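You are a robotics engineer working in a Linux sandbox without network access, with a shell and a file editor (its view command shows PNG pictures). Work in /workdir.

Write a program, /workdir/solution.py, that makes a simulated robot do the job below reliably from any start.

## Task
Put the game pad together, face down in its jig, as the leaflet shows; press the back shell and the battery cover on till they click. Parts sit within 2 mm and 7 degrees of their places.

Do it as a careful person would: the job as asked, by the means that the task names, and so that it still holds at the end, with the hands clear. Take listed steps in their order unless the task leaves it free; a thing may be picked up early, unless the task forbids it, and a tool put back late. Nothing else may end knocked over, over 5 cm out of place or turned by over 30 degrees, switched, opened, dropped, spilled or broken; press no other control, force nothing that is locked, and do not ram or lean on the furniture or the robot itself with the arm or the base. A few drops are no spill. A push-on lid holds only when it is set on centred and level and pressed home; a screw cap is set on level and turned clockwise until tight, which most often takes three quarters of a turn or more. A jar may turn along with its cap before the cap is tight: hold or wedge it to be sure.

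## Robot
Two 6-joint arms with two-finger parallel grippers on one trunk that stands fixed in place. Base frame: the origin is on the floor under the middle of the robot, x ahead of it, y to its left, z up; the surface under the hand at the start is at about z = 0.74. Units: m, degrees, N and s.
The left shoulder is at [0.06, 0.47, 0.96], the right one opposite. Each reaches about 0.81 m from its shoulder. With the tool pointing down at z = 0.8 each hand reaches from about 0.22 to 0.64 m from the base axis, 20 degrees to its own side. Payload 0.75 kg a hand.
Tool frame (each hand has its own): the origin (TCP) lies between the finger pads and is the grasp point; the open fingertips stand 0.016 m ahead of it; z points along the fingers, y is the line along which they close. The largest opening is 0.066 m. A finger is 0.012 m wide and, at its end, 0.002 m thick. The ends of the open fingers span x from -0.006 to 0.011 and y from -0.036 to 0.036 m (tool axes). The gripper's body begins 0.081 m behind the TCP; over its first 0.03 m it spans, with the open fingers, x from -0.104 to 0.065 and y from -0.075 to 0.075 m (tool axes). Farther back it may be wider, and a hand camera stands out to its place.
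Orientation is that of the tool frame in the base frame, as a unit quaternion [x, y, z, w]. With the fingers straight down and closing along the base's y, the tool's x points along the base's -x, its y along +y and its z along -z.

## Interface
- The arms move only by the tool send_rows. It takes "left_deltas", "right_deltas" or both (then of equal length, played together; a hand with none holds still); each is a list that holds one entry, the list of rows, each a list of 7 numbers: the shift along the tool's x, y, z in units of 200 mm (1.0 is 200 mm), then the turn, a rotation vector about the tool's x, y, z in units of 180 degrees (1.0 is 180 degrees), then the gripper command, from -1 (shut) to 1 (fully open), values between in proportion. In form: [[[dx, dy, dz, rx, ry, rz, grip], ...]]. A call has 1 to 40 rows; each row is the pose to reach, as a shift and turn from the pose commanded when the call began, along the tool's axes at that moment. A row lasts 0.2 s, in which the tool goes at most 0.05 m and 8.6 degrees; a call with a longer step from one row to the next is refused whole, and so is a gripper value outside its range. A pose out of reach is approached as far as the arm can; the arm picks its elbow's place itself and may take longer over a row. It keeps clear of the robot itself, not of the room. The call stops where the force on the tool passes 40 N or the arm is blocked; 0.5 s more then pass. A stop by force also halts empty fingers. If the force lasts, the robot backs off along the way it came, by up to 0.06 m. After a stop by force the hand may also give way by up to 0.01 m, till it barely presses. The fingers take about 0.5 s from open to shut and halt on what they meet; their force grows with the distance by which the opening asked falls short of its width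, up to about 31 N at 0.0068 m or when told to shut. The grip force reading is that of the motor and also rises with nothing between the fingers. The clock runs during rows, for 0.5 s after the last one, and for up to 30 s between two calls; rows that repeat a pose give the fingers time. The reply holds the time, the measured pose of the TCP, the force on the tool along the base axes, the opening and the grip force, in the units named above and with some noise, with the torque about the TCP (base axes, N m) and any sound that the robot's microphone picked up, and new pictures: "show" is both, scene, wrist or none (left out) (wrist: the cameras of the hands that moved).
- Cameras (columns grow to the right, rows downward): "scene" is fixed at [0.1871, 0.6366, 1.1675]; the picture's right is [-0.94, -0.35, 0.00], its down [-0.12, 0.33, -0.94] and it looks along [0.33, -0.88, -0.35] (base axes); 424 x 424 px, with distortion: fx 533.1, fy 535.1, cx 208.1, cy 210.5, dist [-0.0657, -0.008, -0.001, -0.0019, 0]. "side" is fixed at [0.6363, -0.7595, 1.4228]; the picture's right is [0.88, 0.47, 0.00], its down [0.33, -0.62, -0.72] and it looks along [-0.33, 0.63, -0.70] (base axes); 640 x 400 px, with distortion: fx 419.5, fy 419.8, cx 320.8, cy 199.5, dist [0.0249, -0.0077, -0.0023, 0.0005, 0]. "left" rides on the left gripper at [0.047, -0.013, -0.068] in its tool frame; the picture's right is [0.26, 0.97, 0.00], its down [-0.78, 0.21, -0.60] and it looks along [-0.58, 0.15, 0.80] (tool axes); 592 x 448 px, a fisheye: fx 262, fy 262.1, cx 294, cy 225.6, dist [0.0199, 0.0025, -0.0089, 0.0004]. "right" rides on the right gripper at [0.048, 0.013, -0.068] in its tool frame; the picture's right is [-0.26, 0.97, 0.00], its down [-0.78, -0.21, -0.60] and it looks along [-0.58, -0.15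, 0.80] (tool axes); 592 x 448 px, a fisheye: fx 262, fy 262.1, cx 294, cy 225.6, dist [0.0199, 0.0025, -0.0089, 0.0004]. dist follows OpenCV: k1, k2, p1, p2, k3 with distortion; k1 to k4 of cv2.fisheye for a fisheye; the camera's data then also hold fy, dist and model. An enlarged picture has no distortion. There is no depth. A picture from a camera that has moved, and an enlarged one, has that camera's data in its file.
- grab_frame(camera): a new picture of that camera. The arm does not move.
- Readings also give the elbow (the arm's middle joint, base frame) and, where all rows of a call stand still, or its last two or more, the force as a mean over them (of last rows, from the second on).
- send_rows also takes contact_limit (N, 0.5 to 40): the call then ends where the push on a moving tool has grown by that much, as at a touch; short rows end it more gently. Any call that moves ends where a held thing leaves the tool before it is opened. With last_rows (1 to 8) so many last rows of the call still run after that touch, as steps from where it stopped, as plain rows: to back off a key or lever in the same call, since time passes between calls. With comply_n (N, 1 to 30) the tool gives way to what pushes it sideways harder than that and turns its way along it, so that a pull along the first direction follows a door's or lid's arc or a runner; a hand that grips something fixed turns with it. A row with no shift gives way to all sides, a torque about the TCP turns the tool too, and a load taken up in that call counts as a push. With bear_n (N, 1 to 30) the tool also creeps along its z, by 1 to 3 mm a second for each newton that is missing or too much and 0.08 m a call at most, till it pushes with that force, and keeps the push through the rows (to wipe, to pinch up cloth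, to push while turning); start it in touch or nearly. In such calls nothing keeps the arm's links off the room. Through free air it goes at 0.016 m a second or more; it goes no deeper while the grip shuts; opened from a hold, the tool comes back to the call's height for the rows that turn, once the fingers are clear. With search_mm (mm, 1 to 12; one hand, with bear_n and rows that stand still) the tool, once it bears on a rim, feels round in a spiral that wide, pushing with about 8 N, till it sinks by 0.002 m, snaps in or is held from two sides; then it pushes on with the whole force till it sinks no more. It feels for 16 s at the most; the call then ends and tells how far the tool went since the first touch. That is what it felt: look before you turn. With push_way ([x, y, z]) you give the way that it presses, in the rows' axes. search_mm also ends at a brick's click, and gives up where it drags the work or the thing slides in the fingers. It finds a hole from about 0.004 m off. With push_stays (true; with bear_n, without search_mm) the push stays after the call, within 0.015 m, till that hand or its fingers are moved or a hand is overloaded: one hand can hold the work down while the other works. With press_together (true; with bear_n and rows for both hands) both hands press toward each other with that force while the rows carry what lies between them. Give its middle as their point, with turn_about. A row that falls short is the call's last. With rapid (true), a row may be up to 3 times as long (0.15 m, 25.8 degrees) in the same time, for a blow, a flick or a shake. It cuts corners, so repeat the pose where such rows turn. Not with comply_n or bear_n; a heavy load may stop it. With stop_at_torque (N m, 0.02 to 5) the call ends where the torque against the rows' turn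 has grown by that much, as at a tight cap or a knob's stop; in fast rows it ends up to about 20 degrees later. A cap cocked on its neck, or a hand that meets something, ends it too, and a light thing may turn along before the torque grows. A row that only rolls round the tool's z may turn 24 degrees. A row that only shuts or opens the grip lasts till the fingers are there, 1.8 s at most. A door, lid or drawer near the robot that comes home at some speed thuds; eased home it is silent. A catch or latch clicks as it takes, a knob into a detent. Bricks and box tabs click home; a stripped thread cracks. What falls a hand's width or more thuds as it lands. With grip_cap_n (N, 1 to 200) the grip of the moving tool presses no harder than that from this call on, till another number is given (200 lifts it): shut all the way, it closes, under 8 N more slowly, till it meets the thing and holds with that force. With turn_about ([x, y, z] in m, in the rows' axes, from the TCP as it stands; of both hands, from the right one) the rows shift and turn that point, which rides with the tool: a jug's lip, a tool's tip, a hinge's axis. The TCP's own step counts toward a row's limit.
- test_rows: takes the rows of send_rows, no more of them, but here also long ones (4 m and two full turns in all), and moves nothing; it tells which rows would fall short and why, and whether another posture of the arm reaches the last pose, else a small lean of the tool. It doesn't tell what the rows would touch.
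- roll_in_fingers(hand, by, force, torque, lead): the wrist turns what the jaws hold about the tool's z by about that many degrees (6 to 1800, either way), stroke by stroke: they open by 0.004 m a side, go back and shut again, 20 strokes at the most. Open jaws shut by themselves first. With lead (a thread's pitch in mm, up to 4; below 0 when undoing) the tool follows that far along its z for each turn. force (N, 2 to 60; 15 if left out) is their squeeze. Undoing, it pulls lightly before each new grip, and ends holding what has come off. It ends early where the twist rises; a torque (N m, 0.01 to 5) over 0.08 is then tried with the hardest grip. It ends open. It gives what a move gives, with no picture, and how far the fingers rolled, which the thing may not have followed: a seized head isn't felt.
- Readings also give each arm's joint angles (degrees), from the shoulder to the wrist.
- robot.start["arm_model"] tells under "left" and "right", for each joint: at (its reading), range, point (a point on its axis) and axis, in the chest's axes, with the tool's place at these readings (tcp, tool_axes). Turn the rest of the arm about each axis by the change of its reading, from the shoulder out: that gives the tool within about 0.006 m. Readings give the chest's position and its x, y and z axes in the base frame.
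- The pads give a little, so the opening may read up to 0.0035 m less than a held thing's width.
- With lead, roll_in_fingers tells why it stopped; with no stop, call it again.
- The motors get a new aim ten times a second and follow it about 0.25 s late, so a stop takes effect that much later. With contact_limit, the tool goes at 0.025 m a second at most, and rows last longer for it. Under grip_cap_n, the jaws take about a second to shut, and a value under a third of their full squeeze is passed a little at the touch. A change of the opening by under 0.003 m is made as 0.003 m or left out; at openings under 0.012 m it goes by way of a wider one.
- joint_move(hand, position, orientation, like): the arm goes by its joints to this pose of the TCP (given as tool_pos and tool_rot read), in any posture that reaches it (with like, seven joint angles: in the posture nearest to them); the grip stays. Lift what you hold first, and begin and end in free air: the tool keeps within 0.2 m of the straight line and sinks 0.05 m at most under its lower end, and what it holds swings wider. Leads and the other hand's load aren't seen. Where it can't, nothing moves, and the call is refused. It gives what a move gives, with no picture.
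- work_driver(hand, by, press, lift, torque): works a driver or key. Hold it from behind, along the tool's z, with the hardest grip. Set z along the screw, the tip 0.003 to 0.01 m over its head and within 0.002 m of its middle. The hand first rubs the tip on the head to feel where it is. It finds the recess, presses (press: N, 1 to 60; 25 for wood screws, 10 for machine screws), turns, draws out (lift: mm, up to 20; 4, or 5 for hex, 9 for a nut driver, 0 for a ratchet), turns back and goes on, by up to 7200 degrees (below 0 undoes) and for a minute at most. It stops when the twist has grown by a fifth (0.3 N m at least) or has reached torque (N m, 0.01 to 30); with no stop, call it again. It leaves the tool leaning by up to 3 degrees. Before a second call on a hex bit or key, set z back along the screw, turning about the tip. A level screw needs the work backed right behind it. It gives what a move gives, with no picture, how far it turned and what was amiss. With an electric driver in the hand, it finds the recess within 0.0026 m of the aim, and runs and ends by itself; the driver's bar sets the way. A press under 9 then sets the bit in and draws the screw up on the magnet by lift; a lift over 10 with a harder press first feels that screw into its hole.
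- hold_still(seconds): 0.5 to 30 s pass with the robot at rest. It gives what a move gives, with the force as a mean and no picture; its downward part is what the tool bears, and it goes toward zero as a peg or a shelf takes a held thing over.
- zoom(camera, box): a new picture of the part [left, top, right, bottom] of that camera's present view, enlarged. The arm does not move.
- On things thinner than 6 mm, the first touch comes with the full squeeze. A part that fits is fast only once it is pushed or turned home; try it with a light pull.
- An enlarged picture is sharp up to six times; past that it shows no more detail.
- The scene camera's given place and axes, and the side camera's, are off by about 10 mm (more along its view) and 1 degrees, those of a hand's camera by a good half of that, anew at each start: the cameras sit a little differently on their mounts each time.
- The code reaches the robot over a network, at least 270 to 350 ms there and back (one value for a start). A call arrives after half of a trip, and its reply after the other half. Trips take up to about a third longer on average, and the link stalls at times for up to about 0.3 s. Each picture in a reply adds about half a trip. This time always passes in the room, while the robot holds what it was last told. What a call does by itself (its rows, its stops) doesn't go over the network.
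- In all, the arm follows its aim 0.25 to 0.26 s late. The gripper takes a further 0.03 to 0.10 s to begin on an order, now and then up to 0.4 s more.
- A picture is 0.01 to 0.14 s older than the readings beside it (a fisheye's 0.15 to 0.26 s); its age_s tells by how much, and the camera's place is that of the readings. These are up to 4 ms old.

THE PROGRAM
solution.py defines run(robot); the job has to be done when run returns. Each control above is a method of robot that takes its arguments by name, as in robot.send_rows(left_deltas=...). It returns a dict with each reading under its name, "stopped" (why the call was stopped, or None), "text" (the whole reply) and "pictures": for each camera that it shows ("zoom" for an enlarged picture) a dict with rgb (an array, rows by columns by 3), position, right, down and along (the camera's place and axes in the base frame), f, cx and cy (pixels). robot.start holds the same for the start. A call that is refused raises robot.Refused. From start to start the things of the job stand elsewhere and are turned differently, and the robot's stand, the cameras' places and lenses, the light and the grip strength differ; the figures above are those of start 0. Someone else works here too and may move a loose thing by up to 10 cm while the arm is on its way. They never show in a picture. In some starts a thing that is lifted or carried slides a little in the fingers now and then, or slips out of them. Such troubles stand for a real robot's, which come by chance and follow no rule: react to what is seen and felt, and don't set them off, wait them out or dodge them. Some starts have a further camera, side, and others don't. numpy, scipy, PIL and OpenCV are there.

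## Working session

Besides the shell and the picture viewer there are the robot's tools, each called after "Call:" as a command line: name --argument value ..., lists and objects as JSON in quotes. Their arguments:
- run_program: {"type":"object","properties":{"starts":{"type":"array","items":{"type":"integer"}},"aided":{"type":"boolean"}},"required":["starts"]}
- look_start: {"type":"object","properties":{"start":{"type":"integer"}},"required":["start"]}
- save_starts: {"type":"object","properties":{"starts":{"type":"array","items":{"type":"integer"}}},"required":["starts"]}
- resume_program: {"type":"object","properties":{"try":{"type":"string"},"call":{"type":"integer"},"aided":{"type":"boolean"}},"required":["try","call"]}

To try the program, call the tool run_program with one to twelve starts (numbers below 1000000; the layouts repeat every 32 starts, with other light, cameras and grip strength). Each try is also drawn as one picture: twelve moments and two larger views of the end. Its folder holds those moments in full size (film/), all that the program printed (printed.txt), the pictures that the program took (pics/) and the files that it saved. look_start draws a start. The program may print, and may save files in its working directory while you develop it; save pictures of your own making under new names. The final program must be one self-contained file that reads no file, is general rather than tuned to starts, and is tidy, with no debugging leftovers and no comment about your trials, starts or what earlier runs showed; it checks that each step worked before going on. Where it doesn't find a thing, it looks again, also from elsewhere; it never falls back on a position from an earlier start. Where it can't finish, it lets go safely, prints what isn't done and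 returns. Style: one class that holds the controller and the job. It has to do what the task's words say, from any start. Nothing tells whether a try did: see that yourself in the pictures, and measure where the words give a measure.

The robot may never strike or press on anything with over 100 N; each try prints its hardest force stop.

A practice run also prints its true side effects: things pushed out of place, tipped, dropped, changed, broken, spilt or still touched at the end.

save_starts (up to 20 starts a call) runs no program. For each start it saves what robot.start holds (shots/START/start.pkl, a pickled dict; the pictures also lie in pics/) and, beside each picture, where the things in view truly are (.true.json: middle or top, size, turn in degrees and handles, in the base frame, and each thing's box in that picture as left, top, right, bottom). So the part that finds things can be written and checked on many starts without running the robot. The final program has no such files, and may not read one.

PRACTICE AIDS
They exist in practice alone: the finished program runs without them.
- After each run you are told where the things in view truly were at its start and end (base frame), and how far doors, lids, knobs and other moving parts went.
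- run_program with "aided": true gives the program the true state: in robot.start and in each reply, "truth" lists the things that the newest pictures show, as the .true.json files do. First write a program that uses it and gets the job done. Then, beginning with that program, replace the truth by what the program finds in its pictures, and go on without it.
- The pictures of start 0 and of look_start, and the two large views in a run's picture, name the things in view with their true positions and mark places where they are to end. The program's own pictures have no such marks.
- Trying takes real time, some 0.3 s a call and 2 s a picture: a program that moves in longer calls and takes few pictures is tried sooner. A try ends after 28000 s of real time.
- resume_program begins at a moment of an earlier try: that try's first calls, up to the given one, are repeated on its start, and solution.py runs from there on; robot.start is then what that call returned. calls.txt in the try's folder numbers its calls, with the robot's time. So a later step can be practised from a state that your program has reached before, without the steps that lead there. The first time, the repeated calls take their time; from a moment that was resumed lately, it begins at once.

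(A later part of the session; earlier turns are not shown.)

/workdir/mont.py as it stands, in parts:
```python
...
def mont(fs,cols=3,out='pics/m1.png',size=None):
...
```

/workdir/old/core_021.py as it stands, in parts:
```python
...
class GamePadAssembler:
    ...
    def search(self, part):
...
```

```bash
cd /workdir && cat dev.py solution.py sm.sh lg.sh fm.py bundle.py; ls runs; ls runs/025_start0 | head -50
```

```text
import sys,pickle,time,os
sys.path.insert(0,'/workdir')
from core import *
import core
np.set_printoptions(linewidth=200,suppress=True,precision=2)
def overlay(s,view,shape,placed,obstacles,txt=''):
    im=(255*(view.rgb/255.)**.75).astype(np.uint8).copy()
    P,uv,n,ty=s.visible_edges(view,shape,placed,obstacles)
    for u in uv: cv2.circle(im,tuple((u*16).astype(int).tolist()),12,(255,0,0),-1,cv2.LINE_AA,4)
    cv2.putText(im,txt,(4,585),0,.55,(255,0,255),2)
    return im
class Dev(GamePadAssembler):
    def __init__(s,robot):
        s.out=open('log.txt','w'); s.nfit=0; s.fits=[]; s.t=0; os.makedirs('f',exist_ok=True); s.views=[]; s.npic=0
        super().__init__(robot)
    def log(s,*a): print(f'{s.t:6.1f}',*a,file=s.out,flush=True)
    def read(s,arm,reply): s.t=reply['time_s']; s.reply=reply; super().read(arm,reply)
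    def photograph(s,arm,points=None):
        v=super().photograph(arm,points); v.n=s.npic; s.npic+=1
        s.views.append(Record(arm=arm.name,q=v.q,opening=v.opening,lens=v.lens,n=v.n)); return v
    def send(s,arm,aims,**o):
        r=super().send(arm,aims,**o)
        if r['stopped']: s.log('STOP',r['stopped'])
        if 'bear_n' in o: s.log('BEAR',o['bear_n'],r[arm.name+'_ft_force'],r.get(arm.name+'_mean force'),s.hand_pose(arm)[:3,3],'aim',arm.aim[:3,3]-s.forward(arm,arm.q)[0][:3,3])
        snd=[l for l in r['text'].split('\n') if not l.startswith(('left','right','chest','time_s')) and l.strip()]
        if snd: s.log('TEXT',snd)
        return r
    def move(s,arm,*w,**k):
        r=super().move(arm,*w,**k); h=s.hand_pose(arm); d=difference(w[-1],h)
        s.log('  mv',arm.name[0],w[-1][:3,3].round(0),'err',h[:3,3]-w[-1][:3,3],np.degrees(d[3:]),'F',r[arm.name+'_ft_force'],'rch',int(s.reach(arm,h)))
        return r
    def fit(s,view,shape,colour,guess,cov,obstacles=(),turns=(0,)):
        r=super().fit(view,shape,colour,guess,cov,obstacles,turns); d=difference(guess,r.pose)
        name=([k for k,v in SHAPES.items() if v is shape]+['fingers'])[0]
        s.log(f'fit{s.nfit} v{view.n}',name,f'm{r.match:.2f} t{r.tone:.2f}','d',d[:3],np.degrees(d[3:]))
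        cv2.imwrite(f'f/{s.nfit:03d}.jpg',overlay(s,view,shape,r.pose,obstacles,f'{s.nfit} {name} m{r.match:.2f} t{r.tone:.2f}')[...,::-1])
        s.fits.append(Record(n=view.n,name=name,colour=colour,guess=guess,cov=cov,obstacles=obstacles,turns=turns,r=r,camera=s.camera_pose(view.arm,view.q))); s.nfit+=1
        return r
    def solve_calibration(s):
        super().solve_calibration()
        res=np.array([difference(s.shell.pose,s.camera_pose(a,q)@x) for a,q,x in s.sightings]); res[:,3:]*=57.3
        s.log('cal',s.shell.pose[:3,3],'rms',np.sqrt((res**2).mean(0)))
    def dump(s):
        st={k:v for k,v in s.robot.start.items()}
        pickle.dump(dict(start=st,arms=s.arms,views=s.views,fits=s.fits,shell=s.shell,parts=s.parts,table=s.table,clutter=s.clutter,bare=getattr(s,'bare',None),extra=getattr(s,'extra',None)),open('dump.pkl','wb'))
def restore(run):
    import glob
    D=pickle.load(open(glob.glob(f'/workdir/runs/{run}*/dump.pkl')[0],'rb'))
    s=GamePadAssembler(Record(start=D['start'])); s.arms=D['arms']; s.shell=D['shell']; s.parts=D['parts']; s.table=D['table']; s.clutter=D['clutter']; s.bare=D['bare']
    for v in D['views']: v.arm=s.arms[v.arm=='right']; v.rgb=v.lens['rgb'].astype(np.float32)
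    return s,Record(**D)
def fmt(p):
    return f'[{p[0,3]:.1f} {p[1,3]:.1f} {p[2,3]:.1f} y{np.degrees(np.arctan2(p[1,0],p[0,0])):.1f} t{np.degrees(np.arccos(min(1,p[2,2]))):.1f}]'
def _plan(s,part,task):
    t=time.time(); p=GamePadAssembler.plan(s,part,task)
    if p is None: s.log('PLAN none',part.kind,fmt(part.pose)); return p
    h=p.grip.hand
    s.log('PLAN',part.kind,fmt(part.pose),p.arm.name,f'c{p.cost:.1f} w{p.grip.width} l{p.grip.level} tilt{180-lean(h):.0f} off',h[:2,3].round(0),'spare '+fmt(p.spare) if p.spare is not None else ''); return p
Dev.plan=_plan
def _wrap(name,show):
    def f(s,*a,**k):
        r=getattr(GamePadAssembler,name)(s,*a,**k); s.log(name.upper(),*show(s,r,*a)); return r
    setattr(Dev,name,f)
DEG=np.array([1,1,1,57.3,57.3,57.3])
def _held(s,arm,part,margin=5):
    h0=arm.held; r=GamePadAssembler.sight_held(s,arm,part,margin)
    s.log('HELD',r is not None,round(arm.opening,1),'chg',difference(np.eye(4),arm.held@inv(h0))*DEG,fmt(inv(s.shell.pose)@part.pose)); return r
Dev.sight_held=_held
def _creep(s,arm,goal,point,joints,touching=False):
    r=GamePadAssembler.creep(s,arm,goal,point,joints,touching); h=s.hand_pose(arm)
    s.log('PROBE' if touching else '  cr',len(joints),apply(h@inv(goal),point)-point,np.degrees(difference(goal,h)[3:])); return r
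Dev.creep=_creep
Dev.note=lambda s,kind,r,off: s.log('SEAT',kind,r.good,difference(np.eye(4),off)*DEG)
_wrap('set_grip',lambda s,r,arm,o:(o,'->',arm.opening,s.reply[arm.name+'_grip_force']))
_wrap('insert',lambda s,r,*a:(r is not None,))
_wrap('best_seat',lambda s,r,*a:(None if r is None else fmt(r),))
_wrap('pick_up',lambda s,r,*a:(r,))
_wrap('examine',lambda s,r,p,t:(r[1],fmt(p.pose)))
_wrap('survey',lambda s,r,*a:[p.kind[:8]+str(p.pose[:2,3].round().astype(int)) for p in s.parts])
_wrap('put_back',lambda s,r,*a:())
_wrap('press',lambda s,r,*a:(r[0].name,r[1]))
class Counter:
    def __init__(s,robot,n=0): s.r=robot; s.n=n; s.start=robot.start; s.Refused=robot.Refused
    def __getattr__(s,k):
        f=getattr(s.r,k)
        def g(**a): s.n+=1; return f(**a)
        return g
STATE=['arms','table','shell','parts','fitted','sightings','clutter','bare']
def checkpoint(s,i):
    pickle.dump(dict(start=s.robot.start,n=s.robot.n,state={k:getattr(s,k) for k in STATE}),open(f'ck{i}.pkl','wb'))
    s.log('=====',i,STEPS[i].kind if i<len(STEPS) else 'end','call',s.robot.n)
def resumed(robot,run,i):
    import glob
    D=pickle.load(open(glob.glob(f'/workdir/runs/{run}*/ck{i}.pkl')[0],'rb'))
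    r=Counter(robot,D['n']); r.start=D['start']; s=Dev(r); s.__dict__.update(D['state']); s.t=robot.start['time_s']
    for p in [s.shell,*s.parts,*s.fitted]: p.shape=SHAPES[KINDS[p.kind][0]]
    return s
def full(robot,run=None,first=0,last=12):
    s=resumed(robot,run,first) if run else Dev(Counter(robot))
    try:
        if not run:
            s.prepare()
            if LEAF: leaflet(s)
        for i in range(first,last):
            checkpoint(s,i); s.install(STEPS[i])
        checkpoint(s,last)
        for a in s.arms: s.park(a)
        print('done',s.t)
    except RuntimeError as e: print('FAILED',e,s.t)
    finally: s.dump()

LEAF=True
def leaflet(s):
    arm=s.arms[1]; c=s.shell.pose[:3,3]
    s.travel(arm,downward(c+(30,-20,190),0,45),130)
    P=c+np.array([(x,y,z) for y in (-220,180) for x,z in ((185,0),(300,230))])
    v=s.photograph(arm,P); cv2.imwrite('leaf.jpg',v.lens['rgb'][...,::-1])
    P=c+np.array([(x,y,z) for y in (-220,-20) for x,z in ((185,0),(250,130))])
    v=s.photograph(arm,P); cv2.imwrite('leaf2.jpg',v.lens['rgb'][...,::-1])
    P=c+np.array([(x,y,z) for y in (-20,180) for x,z in ((185,0),(250,130))])
    v=s.photograph(arm,P); cv2.imwrite('leaf3.jpg',v.lens['rgb'][...,::-1])
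import sys
sys.path.insert(0,'/workdir')
from dev import *
def run(robot):
    full(robot)
for r in runs/$1*; do echo "#### $r"; sed -n '/=====/,$p' $r/log.txt | grep -E "=====|False|TEXT|STOP|PRESS|PUT_BACK|spare|none|None|SEAT |PROBE" | awk '/=====/{printf "\n%s %s %s:",$1,$4,$5;next} /PROBE/{printf " p";next} /BEST_SEAT \[/{next} /spare/{printf " relay";next} /SEAT .*True/{printf " ok";next} {printf " <%s>",substr($0,1,70)}' | tr -s ' '; echo; done
sed -n '/=====/,$p' runs/$1*/log.txt | grep -vE "${2:-  mv|  cr|  drift|fit[0-9]|SET_GRIP [1-9]}" | cut -c1-${3:-150}
import sys,glob
from mont import mont
run,cols,size=sys.argv[1],int(sys.argv[2]),int(sys.argv[3]); fs=[]
for n in sys.argv[4:]:
    a,_,b=n.partition('-')
    for k in range(int(a),int(b or a)+1): fs+=glob.glob(f'runs/{run}*/f/{k:03d}.jpg')
mont(fs,cols,size=size or None)
from dev import *
from mont import mont
from tru import truth
from scipy.spatial import cKDTree
P=pickle.load(open('old/poses.pkl','rb')); R={r:restore(r) for r in ('014_start0','014_start2')}
name=sys.argv[1]; keys=sys.argv[2].split(','); d=dict(DIMS)
for a in sys.argv[3:]:
    k,v=a.split('='); d[k]=float(v)
V=[]
for run,kind,n,p,cam in P:
    if KINDS[kind][0]!=name or kind=='cream button': continue
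    s,D=R[run]; w=cam@p; yaw=np.degrees(np.arctan2(w[1,0],w[0,0]))
    if name=='key': yaw=[t['yaw'] for t in truth(int(run[-1])) if t['name']==kind][0]
    g=inv(cam)@flat(w[0,3],w[1,3],s.table+(14 if name in('rubber','board') else 0),yaw)
    v=D.views[n]; V.append(Record(s=s,v=v,g=g,p=g.copy(),im=cv2.GaussianBlur(np.sqrt(v.rgb/v.rgb.mean()*30000),(0,0),.8),ob=s.finger_obstacles(v)))
prior=inv(spread(1.5,1.5,.25,.15,1)); d0=dict(d)
for it,rad in enumerate([1.2,1.2,.8,.8,.5,.5,.35,.3,.3,.3]):
    sh=shapes(d)[name]; alt=[shapes({**d,k:d[k]+.03})[name] for k in keys]; K=len(keys); N=K+6*len(V)
    Js=[];os_=[];ws=[];ns=[]
    for i,o in enumerate(V):
        s=o.s; s.SPACING=.5; pts,px,nr,ty=s.visible_edges(o.v,sh,o.p,o.ob)
        reach=np.maximum(rad*o.v.lens['f']/apply(o.p,pts)[:,2],2.5); off,st=s.edge_offsets(o.im,px,nr,reach)
        J=np.zeros((len(pts),N))
        J[:,K+6*i:K+6*i+6]=np.transpose([((s.project(o.v,apply(o.p@step(c),pts))-px)*nr).sum(1) for c in np.eye(6)*1e-4])*1e4
        s.SPACING=.1; _,p0,n0,_=s.visible_edges(o.v,sh,o.p,[])
        def dist(p,n): j=cKDTree(np.c_[p,n*3]).query(np.c_[px,nr*3])[1]; return ((p[j]-px)*n[j]).sum(1)
        b=dist(p0,n0)
        for k,a in enumerate(alt):
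            _,p1,n1,_=s.visible_edges(o.v,a,o.p,[]); J[:,k]=np.clip((dist(p1,n1)-b)/.03,-25,25)
        Js.append(J);os_.append(off);ws.append(st*min(1,100/len(pts)));ns.append(np.maximum(reach/5,.7))
    J,off,st,noise=np.vstack(Js),np.concatenate(os_),np.concatenate(ws),np.concatenate(ns)
    H=np.zeros((N,N)); g=np.zeros(N); H[:K,:K]=np.eye(K)/.7**2; g[:K]=[(d[k]-d0[k])/.7**2 for k in keys]
    for i,o in enumerate(V): a=K+6*i; H[a:a+6,a:a+6]=prior; g[a:a+6]=prior@difference(o.g,o.p)
    x=np.zeros(N)
    for soft in (4,2,1,1,1):
        m=(off-J@x)/noise; w=st/(1+(m/soft)**2)/noise**2; x=np.linalg.solve((J.T*w)@J+H,J.T@(w*off)-g)
    for k,c in zip(keys,x): d[k]=max(d[k]+np.clip(c,-.5,.5),.05)
    for i,o in enumerate(V): o.p=o.p@step(x[K+6*i:K+6*i+6])
sd=np.sqrt(np.diag(inv((J.T*w)@J+H)))
print(name,'match',((st>.3*st.max())&(abs(m)<1.5)).mean().round(3),' '.join(f'{k}={d[k]:.2f}({e:.2f})' for k,e in zip(keys,sd)))
print('dz',np.array([difference(o.g,o.p)[2] for o in V]),'dyaw',np.array([difference(o.g,o.p)[5]*57.3 for o in V]))
sh=shapes(d)[name]
for o in V: o.s.SPACING=.8
mont([overlay(o.s,o.v,sh,o.p,o.ob) for o in V[:6]],3)
002_start0
003_start0
004_start0
005_start0
006_start0
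007_start0
007_start3
008_start0
009_start0
010_start0
011_start0
012_start0
013_start0
014_start0
014_start2
015_start0
016_start0
017_start0
018_start2
019_start2
020_start2
021_start2
022_start0
022_start1
023_start0
024_start0
025_start0
025_start1
025_start14
025_start8
calls.txt
ck0.pkl
ck1.pkl
ck2.pkl
ck3.pkl
ck4.pkl
ck5.pkl
ck6.pkl
ck7.pkl
ck8.pkl
ck9.pkl
dump.pkl
f
film
film.png
leaf.jpg
leaf2.jpg
leaf3.jpg
log.txt
pics
printed.txt
solution.py
```

```bash
cd /workdir && cat mont.py; python3 -c "
from mont import mont
import glob
mont([f'runs/025_start{s}/leaf2.jpg' for s in (0,1,8,14)],2,size=600)
"; sh sm.sh 025
```

```text
import sys,glob
from PIL import Image, ImageDraw
def mont(fs,cols=3,out='pics/m1.png',size=None):
    ims=[Image.open(f).convert('RGB') if isinstance(f,str) else Image.fromarray(f) for f in fs]
    if size: ims=[i.resize((size,int(i.height*size/i.width)),Image.LANCZOS) for i in ims]
    w=max(i.width for i in ims);h=max(i.height for i in ims)
    W=Image.new('RGB',(w*min(cols,len(ims)),h*((len(ims)+cols-1)//cols)))
    for i,im in enumerate(ims):
        if isinstance(fs[i],str): ImageDraw.Draw(im).text((3,3),fs[i].split('/')[-1][:-4],fill=(255,0,255))
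        W.paste(im,((i%cols)*w,(i//cols)*h))
    W.save(out)
if __name__=='__main__':
    run,cols,size=sys.argv[1],int(sys.argv[2]),int(sys.argv[3])
    fs=[]
    for n in sys.argv[4:]:
        a,_,b=n.partition('-')
        for k in range(int(a),int(b or a)+1): fs+=sorted(glob.glob(f'runs/{run}*/pics/{k:03d}_*.png'))
    mont(fs,cols,size=size or None)
#### runs/025_start0

134.2 direction key: p p p p ok
196.5 start strip: p p p p p p p ok
286.9 orange button: p ok
322.8 orange button: p p ok
372.4 cream button: p p p ok p < 443.9 PRESS right False> ok
443.9 cream button: p p ok
484.9 rubber call: relay relay p p ok
565.8 rubber call: p ok
603.4 board call: relay p p p p p p p p ok
707.2 back shell: < 730.7 STOP stopped in row 6 (right hand): the held thing left the too> < 730.7 TEXT ['stopped in row 6 (right hand): the held thing left the t> < 730.7 HELD False 0.0 chg [ 0. 0. 0. 0. -0. -0.] [160.7 67.7 38.6 y> < 730.7 INSERT False> < 733.0 PUT_BACK> p ok < 784.6 TEXT ['heard: snap']> < 789.2 PRESS right True> < 789.2 SEAT back shell False [0.17 0.01 0.48 0.67 0.07 0.11]>
#### runs/025_start1

130.7 direction key: p ok
166.9 start strip: p ok
206.3 orange button: p ok
242.9 orange button: p p p ok
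298.7 cream button: p ok p < 348.8 PRESS right False> ok p < 359.7 PRESS right False> ok
359.7 cream button: p p p p ok
427.9 rubber call: relay relay p p ok
508.7 rubber call: relay relay p p ok
598.1 board call: relay relay p p p ok
695.6 back shell: p ok < 753.6 PRESS right False> ok < 765.6 TEXT ['heard: snap']> < 770.4 PRESS right True> ok
770.4 battery call: p ok
798.2 cover call: p ok < 853.2 TEXT ['heard: snap']> < 857.9 PRESS right True> ok < 872.0 PRESS right False> ok
872.0 end call:
#### runs/025_start14

135.5 direction key: p ok
179.2 start strip: p p p ok
235.9 orange button: p ok
271.6 orange button: p ok
317.9 cream button: p ok
363.9 cream button: p ok
406.6 rubber call: p p p p p p ok
496.3 rubber call: p ok
536.0 board call: p ok
589.5 back shell: p p ok < 671.8 PRESS left False> ok < 681.7 TEXT ['heard: snap']> < 686.4 PRESS left True> < 686.4 SEAT back shell False [-0.25 -0.24 -0.46 0.44 -0.39 0.04]>
#### runs/025_start8

140.5 direction key: p ok
186.1 start strip: p p p ok
236.0 orange button: p ok
274.7 orange button: p p ok
335.8 cream button: p ok p < 384.6 PRESS right False> ok
384.6 cream button: p ok
418.8 rubber call: p p ok
479.1 rubber call: relay relay p p ok
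557.8 board call: relay p ok
601.5 back shell: < 633.6 BEST_SEAT None> < 633.6 INSERT False> < 639.3 TEXT ['the right wrist leant on something, up to 17 N']> < 646.5 PUT_BACK> p ok < 704.3 PRESS right False> ok < 714.1 TEXT ['heard: snap']> < 719.0 PRESS right True> < 719.0 SEAT back shell False [-0.16 0.48 -0.17 -0.11 -0.13 0.03]>
```

View /workdir/pics/m1.png

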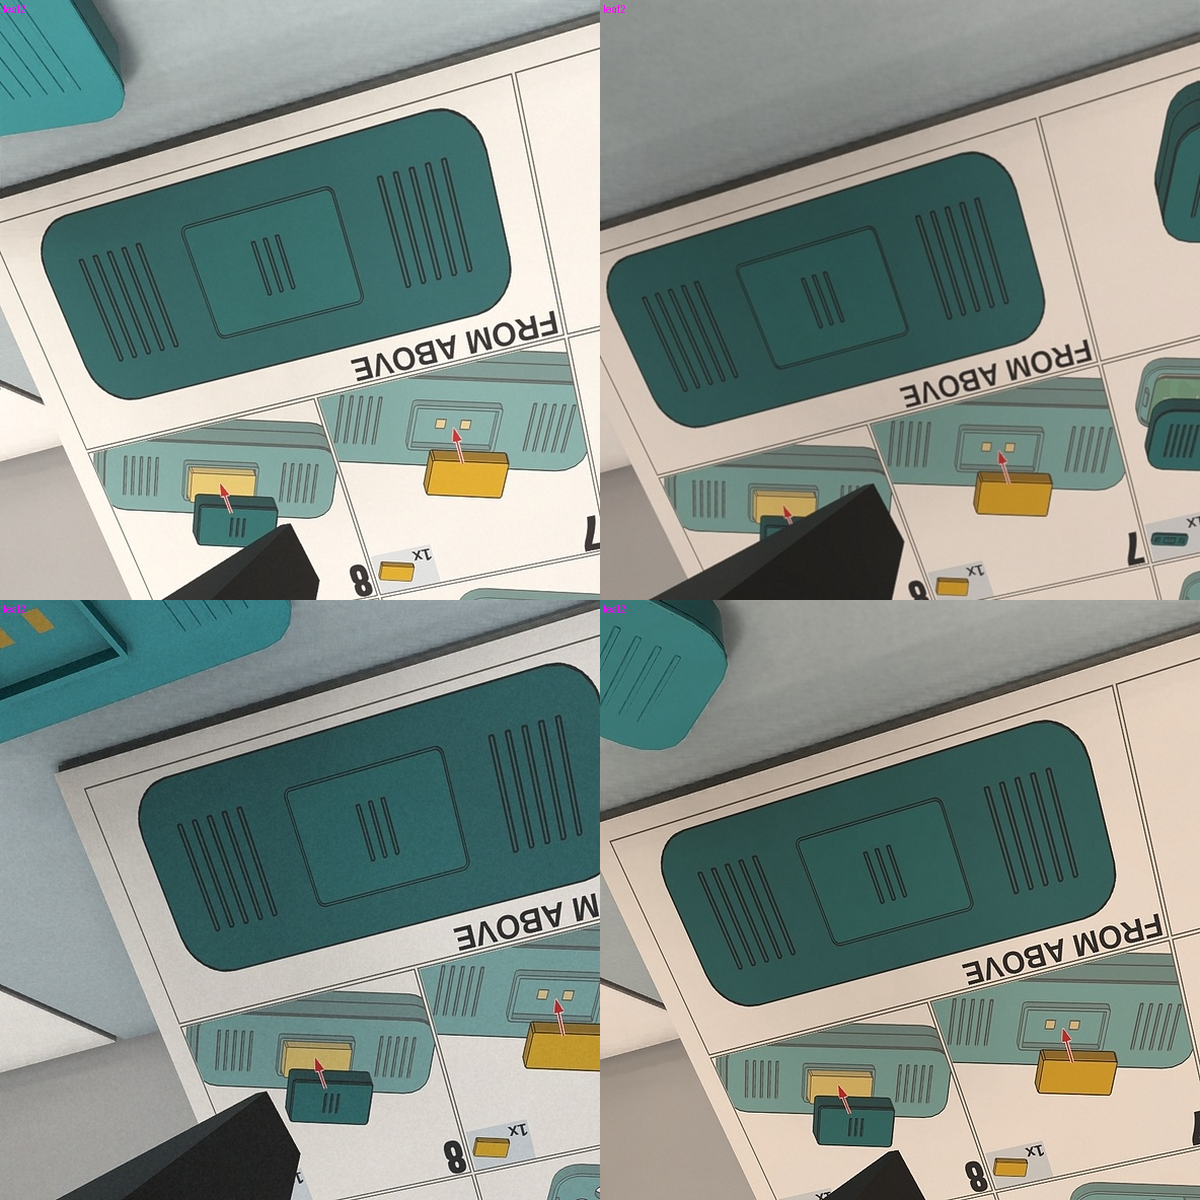

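```bash
cd /workdir && python3 -c "
from mont import mont
import glob
mont([f'runs/025_start{s}/{l}.jpg' for l in ('leaf','leaf3') for s in (0,1,8,14)],4,size=450)
"
```

```text
(no output)
```

View /workdir/pics/m1.png

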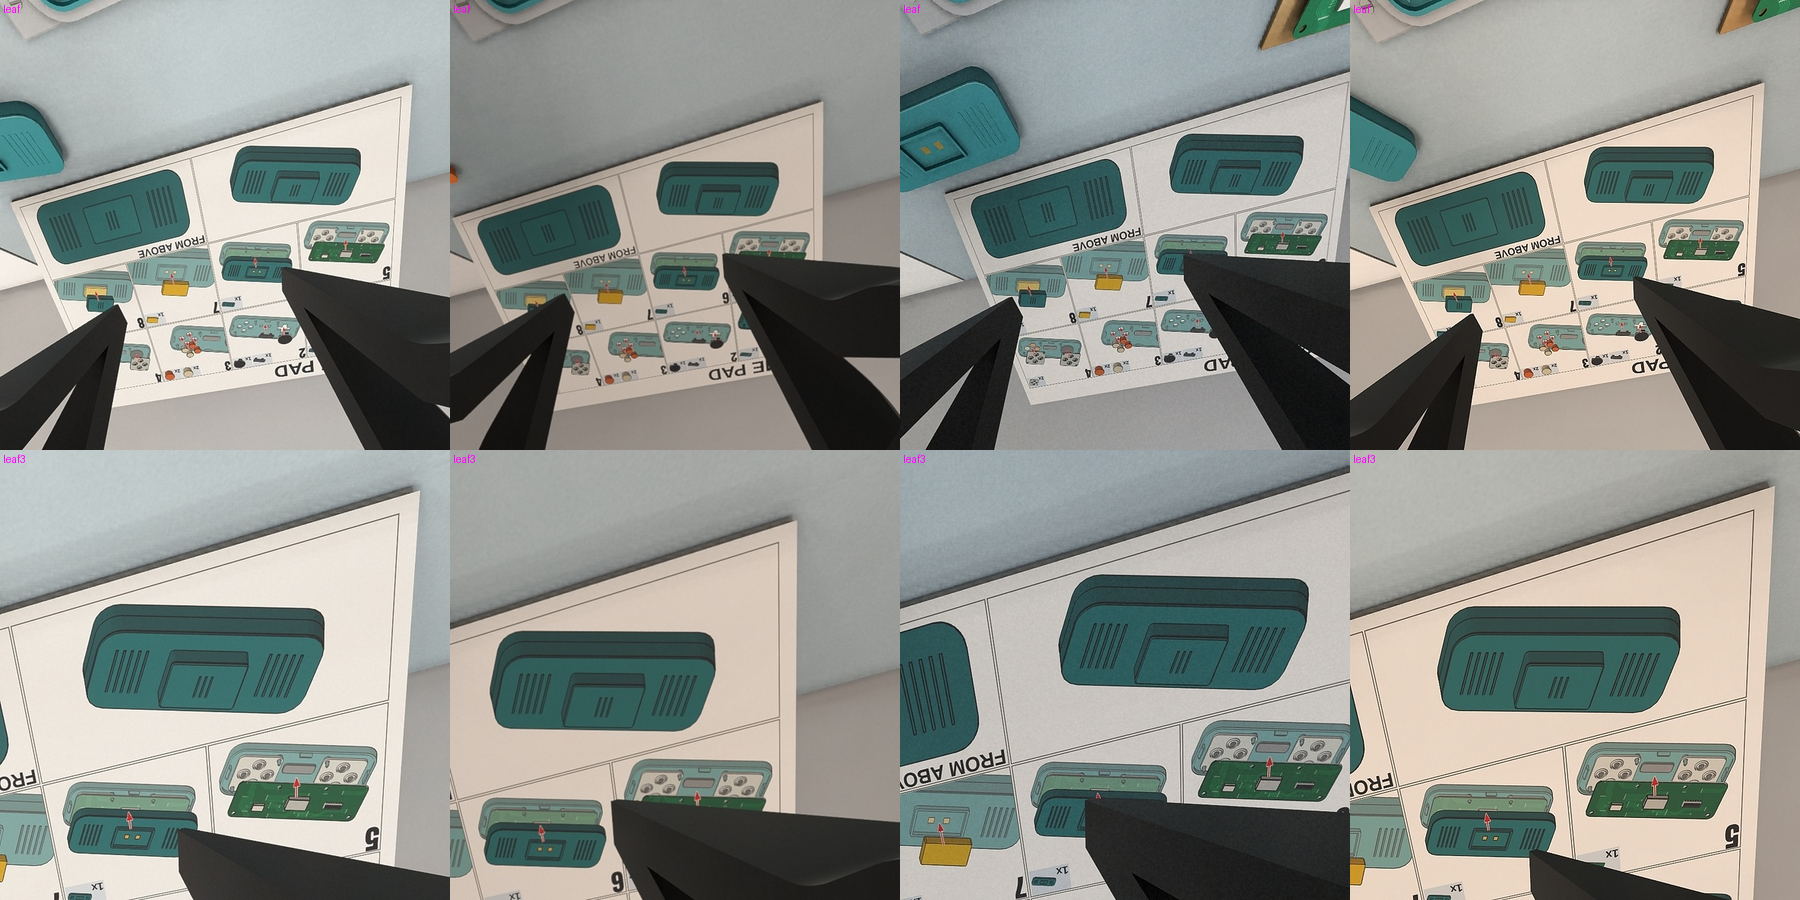

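```bash
cd /workdir && python3 -c "
from mont import mont
import cv2, numpy as np
ims=[]
for s,c in ((0,(200,340)),(1,(630-450,345)),(8,(1122-900,330)),(14,(1530-1350,345))):
    im=cv2.imread(f'runs/025_start{s}/leaf.jpg')[...,::-1]; x,y=int(c[0]*600/450),int(c[1]*600/450)
    ims.append(cv2.resize(im[y-45:y+45,x-60:x+60][::-1,::-1].copy(),None,fx=5,fy=5,interpolation=cv2.INTER_CUBIC))
mont(ims,2)
"
```

```text
(no output)
```

View /workdir/pics/m1.png

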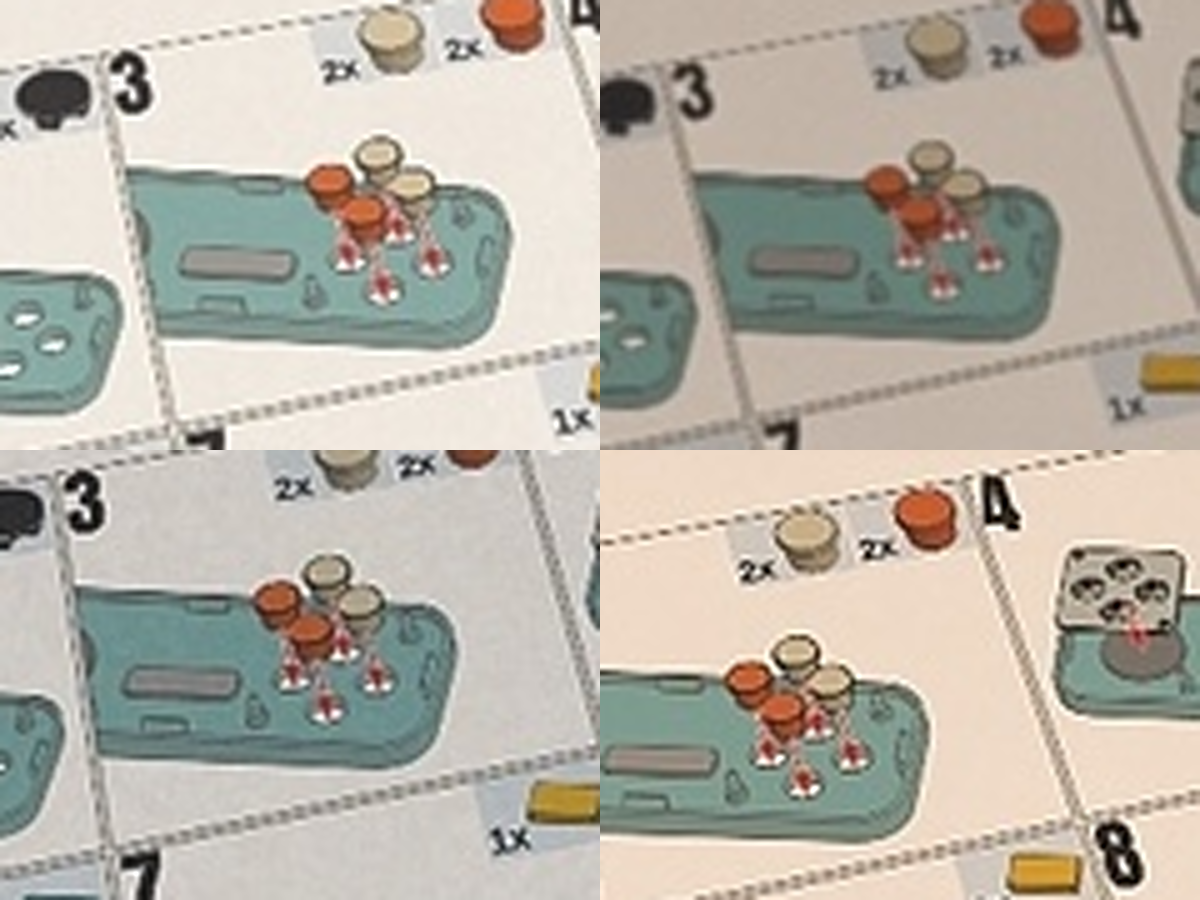

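```bash
cd /workdir && nproc && awk '/===== 1 /,/===== 2 /' runs/025_start0/log.txt | grep -vE "  mv" | cut -c1-140 | head -90
```

```text
2
 196.5 ===== 1 start strip call 94
 196.5 PLAN start strip [298.4 8.1 741.0 y23.2 t0.0] right c2.5 w32 l6.5 tilt10 off [0. 4.] 
 202.6 fit31 v36 strip m0.99 t1.00 d [ 1.05 -0.65 -0.35] [ 0.33  0.11 -0.14]
 202.6 EXAMINE True [299.6 7.9 740.7 y23.1 t0.3]
 202.6 PLAN start strip [299.6 7.9 740.7 y23.1 t0.3] right c2.5 w32 l6.5 tilt10 off [0. 4.] 
 205.5 fit32 v37 strip m0.99 t1.00 d [ 0.66  0.16 -0.58] [ 0.01 -0.07 -0.25]
 210.2   cr 4 [0.36 0.39 0.71] [-0.14  0.09  0.08]
 211.8 SET_GRIP 0 -> 31.0 21.6
 214.1 fit33 v38 strip m0.98 t1.00 d [-0.35  1.13  2.25] [ 0.32  2.06 -0.52]
 214.1 HELD True 31.0 chg [-1.45  0.03 -2.04 -1.94 -0.32  0.86] [-159.7 -175.1 15.9 y112.3 t2.1]
 214.1 PICK_UP True
 214.1 BEST_SEAT [0.0 -6.0 7.8 y0.0 t0.0]
 221.7 fit34 v39 strip m1.00 t0.99 d [ 0.03 -0.06  0.01] [0.05 0.12 0.14]
 221.7 HELD True 31.0 chg [ 0.07 -0.03 -0.02 -0.14 -0.06 -0.12] [0.1 -6.4 24.2 y-0.0 t0.1]
 221.7 fit35 v39 front shell m0.88 t1.00 d [0.08 0.19 0.06] [ 0.04  0.08 -0.05]
 224.9   cr 4 [0.1  0.59 1.35] [-0.14 -0.15 -0.12]
 226.6   cr 4 [-0.93 -0.04 -1.34] [-0.03 -0.   -0.11]
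 228.4   cr 4 [-0.12  0.45 -0.32] [-0.15 -0.23  0.04]
 230.6 PROBE 4 [0.51 1.14 3.3 ] [-0.25 -0.44  0.14]
 232.4 fit36 v40 strip m1.00 t0.99 d [-0. -0. -0.] [-0.    0.29  0.22]
 232.4 HELD True 31.0 chg [ 0.   -0.01  0.   -0.32 -0.01 -0.17] [-0.5 -6.0 21.7 y0.2 t0.3]
 232.4 fit37 v40 front shell m0.87 t1.00 d [-0.06  0.12 -0.02] [0.1  0.08 0.09]
 235.5   cr 4 [-0.45 -0.03  0.54] [0.   0.15 0.06]
 237.8 PROBE 4 [0.77 1.43 3.26] [-0.28 -0.16  0.13]
 239.6 fit38 v41 strip m1.00 t0.98 d [-0.02 -0.05  0.05] [-0.1  -0.06  0.  ]
 239.6 HELD True 31.0 chg [ 0.04  0.02 -0.05  0.05  0.1  -0.02] [1.0 -6.7 21.3 y0.1 t0.1]
 239.6 fit39 v41 front shell m0.87 t1.00 d [ 0.07 -0.34  0.15] [ 0.02  0.06 -0.04]
 242.6   cr 4 [-0.6  -0.13 -1.14] [0.02 0.14 0.19]
 244.2   cr 3 [-0.69  0.29 -0.89] [0.06 0.05 0.11]
 245.9   cr 3 [ 0.13  0.29 -0.44] [ 0.07 -0.16  0.21]
 248.2 PROBE 4 [0.36 1.48 3.64] [-0.11 -0.22  0.01]
 250.0 fit40 v42 strip m1.00 t0.98 d [ 0.02  0.05 -0.04] [0.12 0.07 0.02]
 250.0 HELD True 31.0 chg [-0.03 -0.02  0.04 -0.07 -0.12 -0.01] [-0.0 -6.9 21.2 y0.1 t0.1]
 250.0 fit41 v42 front shell m0.87 t1.00 d [ 0.24 -0.11  0.03] [0.05 0.07 0.07]
 253.1   cr 4 [-0.76  0.24 -0.83] [-0.01  0.09 -0.08]
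 254.7   cr 3 [-0.41 -0.04 -0.6 ] [ 0.1  -0.02 -0.  ]
 256.8 PROBE 4 [1.   0.3  2.98] [ 0.02 -0.4   0.1 ]
 258.6 fit42 v43 strip m1.00 t0.99 d [ 0.    0.03 -0.03] [0.01 0.09 0.08]
 258.6 HELD True 31.0 chg [-0.02 -0.    0.04 -0.1  -0.01 -0.06] [-0.5 -4.4 22.9 y0.1 t0.5]
 258.6 fit43 v43 front shell m0.91 t1.00 d [0.17 0.07 0.3 ] [ 0.04  0.06 -0.04]
 261.9   cr 4 [0.64 1.21 1.25] [-0.54  0.04  0.  ]
 263.8   cr 4 [ 0.34 -0.25  0.9 ] [-0.21  0.19 -0.09]
 266.0 PROBE 4 [1.88 1.61 3.08] [-0.72 -0.23 -0.02]
 267.8 fit44 v44 strip m1.00 t0.99 d [-0.01 -0.05  0.05] [-0.04  0.02 -0.  ]
 267.8 HELD True 31.0 chg [ 0.03  0.01 -0.06 -0.02  0.04  0.01] [0.1 -6.0 22.2 y-0.1 t0.0]
 267.8 fit45 v44 front shell m0.87 t1.00 d [ 0.17 -0.16  0.02] [ 0.03  0.09 -0.03]
 270.9   cr 4 [-0.41 -0.4  -0.07] [ 0.45  0.23 -0.28]
 273.2 PROBE 4 [0.9  0.71 3.38] [ 0.17 -0.08 -0.03]
 275.1 fit46 v45 strip m0.99 t0.98 d [-0.01 -0.05  0.03] [-0.12  0.18  0.16]
 275.1 HELD True 31.0 chg [ 0.03 -0.   -0.03 -0.2   0.12 -0.13] [0.9 -7.1 21.2 y0.0 t0.2]
 275.1 fit47 v45 front shell m0.86 t1.00 d [ 0.15 -0.    0.17] [ 0.04  0.07 -0.01]
 278.1   cr 4 [-0.3  -0.27 -0.76] [-0.04  0.06 -0.04]
 280.1 PROBE 4 [0.42 0.45 1.47] [-0.23 -0.06 -0.08]
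 282.0 fit48 v46 strip m1.00 t0.23 d [ 0.07  1.49 -1.37] [ 1.68 -0.37 -0.32]
 282.0 HELD True 31.0 chg [-1.09  0.01  1.49  0.43 -1.66  0.32] [-0.2 -4.1 13.1 y-0.3 t1.8]
 282.0 INSERT True
 286.9 fit49 v47 front shell m0.85 t1.00 d [ 0.33 -0.16  0.09] [ 0.02  0.03 -0.01]
 286.9 fit50 v47 strip m1.00 t1.00 d [-0.26  0.33  0.57] [ 1.77 -0.04 -0.13]
 286.9 fit51 v47 strip m1.00 t1.00 d [ 0.25 -1.86 -4.48] [0.07 0.21 0.24]
 286.9 SEAT start strip True [-0.26  0.33  0.57  1.77 -0.04 -0.13]
 286.9 ===== 2 orange button call 142
```

```bash
cd /workdir && awk '/===== 8 /,/===== 9 /' runs/025_start0/log.txt | grep -E "PLAN|HELD|PROBE|SEAT|cr " | cut -c1-130 | head -70
```

```text
 603.4 PLAN board [526.8 61.3 754.5 y63.4 t0.0] right c25.6 w46 l-2 tilt40 off [-31.   0.] spare [350.0 -60.0 741.0 y-30.0 t0.0]
 609.0 PLAN board [529.7 60.7 754.8 y-116.8 t0.3] right c10.3 w46 l-2 tilt40 off [31. -0.] 
 619.1 HELD True 45.1 chg [ 1.15 -0.2  -1.35 -0.29 -0.47  0.12] [-210.5 53.3 31.3 y-26.9 t0.7]
 619.1 BEST_SEAT [0.0 0.0 23.0 y0.0 t0.0]
 624.7 HELD True 45.1 chg [ 0.66  0.02  0.16  0.08  3.66 -0.04] [0.2 2.2 33.7 y-0.2 t3.8]
 629.3   cr 4 [ 2.03  0.21 -0.15] [ 0.6   0.42 -0.28]
 631.1   cr 3 [ 0.75 -0.06 -0.35] [ 0.28  0.41 -0.22]
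 632.8   cr 3 [0.37 0.61 0.34] [ 0.18  0.26 -0.2 ]
 635.0 PROBE 4 [2.76 0.76 3.14] [0.79 0.16 0.2 ]
 636.8 HELD True 45.1 chg [ 0.02 -0.08 -0.13 -0.21 -0.38  0.11] [1.6 -0.0 32.5 y-0.2 t0.3]
 639.6   cr 4 [ 0.2  -0.61 -0.3 ] [ 0.36 -0.76 -0.25]
 641.3   cr 3 [ 0.68 -0.06  0.37] [ 0.47 -0.97 -0.34]
 642.9   cr 3 [0.24 0.44 1.03] [ 0.36 -1.2  -0.39]
 645.3 PROBE 4 [2.96 0.79 4.31] [ 1.04 -1.33 -0.16]
 647.2 HELD True 45.1 chg [-0.01  0.01  0.03  0.04  0.03 -0.12] [-0.7 1.6 34.0 y0.2 t0.4]
 650.9   cr 4 [ 0.68  0.27 -1.26] [ 0.38 -0.25 -0.12]
 652.5   cr 4 [-0.28 -0.03 -1.11] [ 0.1  -0.21 -0.04]
 654.7 PROBE 4 [2.18 0.27 3.21] [ 0.73 -0.29  0.09]
 656.5 HELD True 45.1 chg [ 0.1  -0.02 -0.16 -0.05 -0.08  0.22] [-1.2 1.3 34.6 y-0.1 t0.2]
 660.5   cr 4 [-0.14 -0.51 -0.53] [-0.07  0.49  0.14]
 662.7 PROBE 4 [1.22 0.36 3.22] [ 0.28  0.15 -0.14]
 664.6 HELD True 45.1 chg [-0.1  -0.01  0.03  0.   -0.6   0.07] [-0.6 -0.6 34.5 y0.2 t0.4]
 667.7   cr 4 [ 0.09 -0.64 -1.2 ] [ 0.3  -0.21  0.21]
 669.3   cr 4 [-1.04  0.68 -0.27] [ 0.08 -0.47 -0.21]
 670.9   cr 3 [ 1.13  0.07 -0.69] [ 0.6  -0.25 -0.23]
 672.5   cr 3 [ 1.03  0.32 -0.27] [ 0.56 -0.4  -0.17]
 674.2   cr 3 [ 0.53  0.25 -0.14] [ 0.44 -0.38 -0.28]
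 676.5 PROBE 4 [1.65 0.7  3.87] [ 0.65 -0.5   0.12]
 678.3 HELD True 45.1 chg [-0.07  0.09  0.11  0.1   0.01 -0.3 ] [-1.0 0.9 35.2 y0.4 t0.6]
 681.4   cr 4 [-0.58 -0.23  0.01] [-0.03 -0.01 -0.02]
 683.0   cr 3 [ 1.07 -0.2   0.03] [0.33 0.   0.11]
 684.6   cr 3 [-0.57  0.25  0.51] [ 0.01 -0.08 -0.52]
 686.2   cr 3 [-0.02  0.12  0.65] [ 0.08 -0.09 -0.17]
 688.5 PROBE 4 [2.5  0.34 3.43] [ 0.72 -0.15  0.15]
 690.3 HELD True 45.1 chg [ 0.06 -0.09 -0.11 -0.16 -0.09  0.29] [-0.2 1.1 34.3 y-0.1 t0.4]
 693.3   cr 4 [ 0.11  0.07 -0.19] [-0.04 -0.15 -0.01]
 695.5 PROBE 4 [1.27 1.02 3.68] [ 0.28 -0.45 -0.07]
 697.4 HELD True 45.1 chg [-0.14  0.05  0.16  0.08 -0.03 -0.15] [-1.4 -0.8 33.2 y0.3 t0.1]
 700.2   cr 4 [-0.28 -0.49 -1.02] [ 0.06  0.56 -0.  ]
 702.3 PROBE 4 [ 1.11 -1.2  -0.5 ] [ 0.37  0.49 -0.37]
 702.3 HELD True 45.1 chg [-1.87  0.4   1.1   0.41 -0.4   0.02] [-1.4 1.5 25.3 y-0.2 t0.9]
 707.2 SEAT board True [-0.8   0.45 -0.05  0.14 -0.16  0.02]
```

```bash
cd /workdir && cat > st1.py <<'E'
import re,glob,sys,numpy as np
np.set_printoptions(linewidth=200,suppress=True,precision=2)
R={}
for f in sorted(glob.glob(f'runs/{sys.argv[1]}*/log.txt')):
    kind=None; last=None; ins=False
    for l in open(f):
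        if '=====' in l: kind=l.split()[3]
        if 'BEST_SEAT' in l: ins=True
        if 'INSERT' in l: ins=False
        m=re.search(r'(cr|PROBE) \d \[(.*?)\]',l)
        if m and ins:
            v=np.array(m[2].split(),float)
            if m[1]=='cr': last=v
            elif last is not None: R.setdefault(kind,[]).append(np.r_[last,v])
for k,v in R.items():
    v=np.array(v); ok=v[:,5]<1.8
    print(k,len(v),ok.sum(),'ok pre',v[ok,:2].mean(0),'post',v[ok,3:5].mean(0),v[ok,3:5].std(0),'| fail pre',v[~ok,:2].mean(0) if (~ok).any() else '','post',v[~ok,3:].mean(0) if (~ok).any() else '',v[~ok,3:5].std(0) if (~ok).any() else '')
E
python3 st1.py 02; python3 fm.py 025_start14 3 500 $(grep -E "fit.*back shell" runs/025_start14/log.txt | tail -6 | sed -E 's/.*fit([0-9]+) .*/\1/'); grep -E "fit.*back shell" runs/025_start14/log.txt | tail -6
```

```text
 648.0 fit174 v94 back shell m0.89 t1.00 d [ 0.69 -0.03  1.03] [-0.24  0.1   0.24]
 648.0 fit175 v94 back shell m0.88 t1.00 d [ 0.29  0.16 -0.39] [-0.13  0.24 -0.06]
 671.8 fit177 v95 back shell m0.84 t1.00 d [-0.47 -0.62  0.63] [ 0.36 -0.47  0.38]
 671.8 fit178 v95 back shell m0.85 t1.00 d [-0.94 -0.17 -0.73] [ 0.56 -0.6   0.19]
 686.4 fit180 v96 back shell m0.79 t1.00 d [-0.23 -0.23 -0.51] [ 0.43 -0.39  0.01]
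 686.4 fit181 v96 back shell m0.80 t1.00 d [ 0.21  0.11 -1.09] [ 0.07  0.06 -0.34]Traceback (most recent call last):
  File "/workdir/st1.py", line 7, in <module>
    if '=====' in l: kind=l.split()[3]
                          ~~~~~~~~~^^^
IndexError: list index out of range
```

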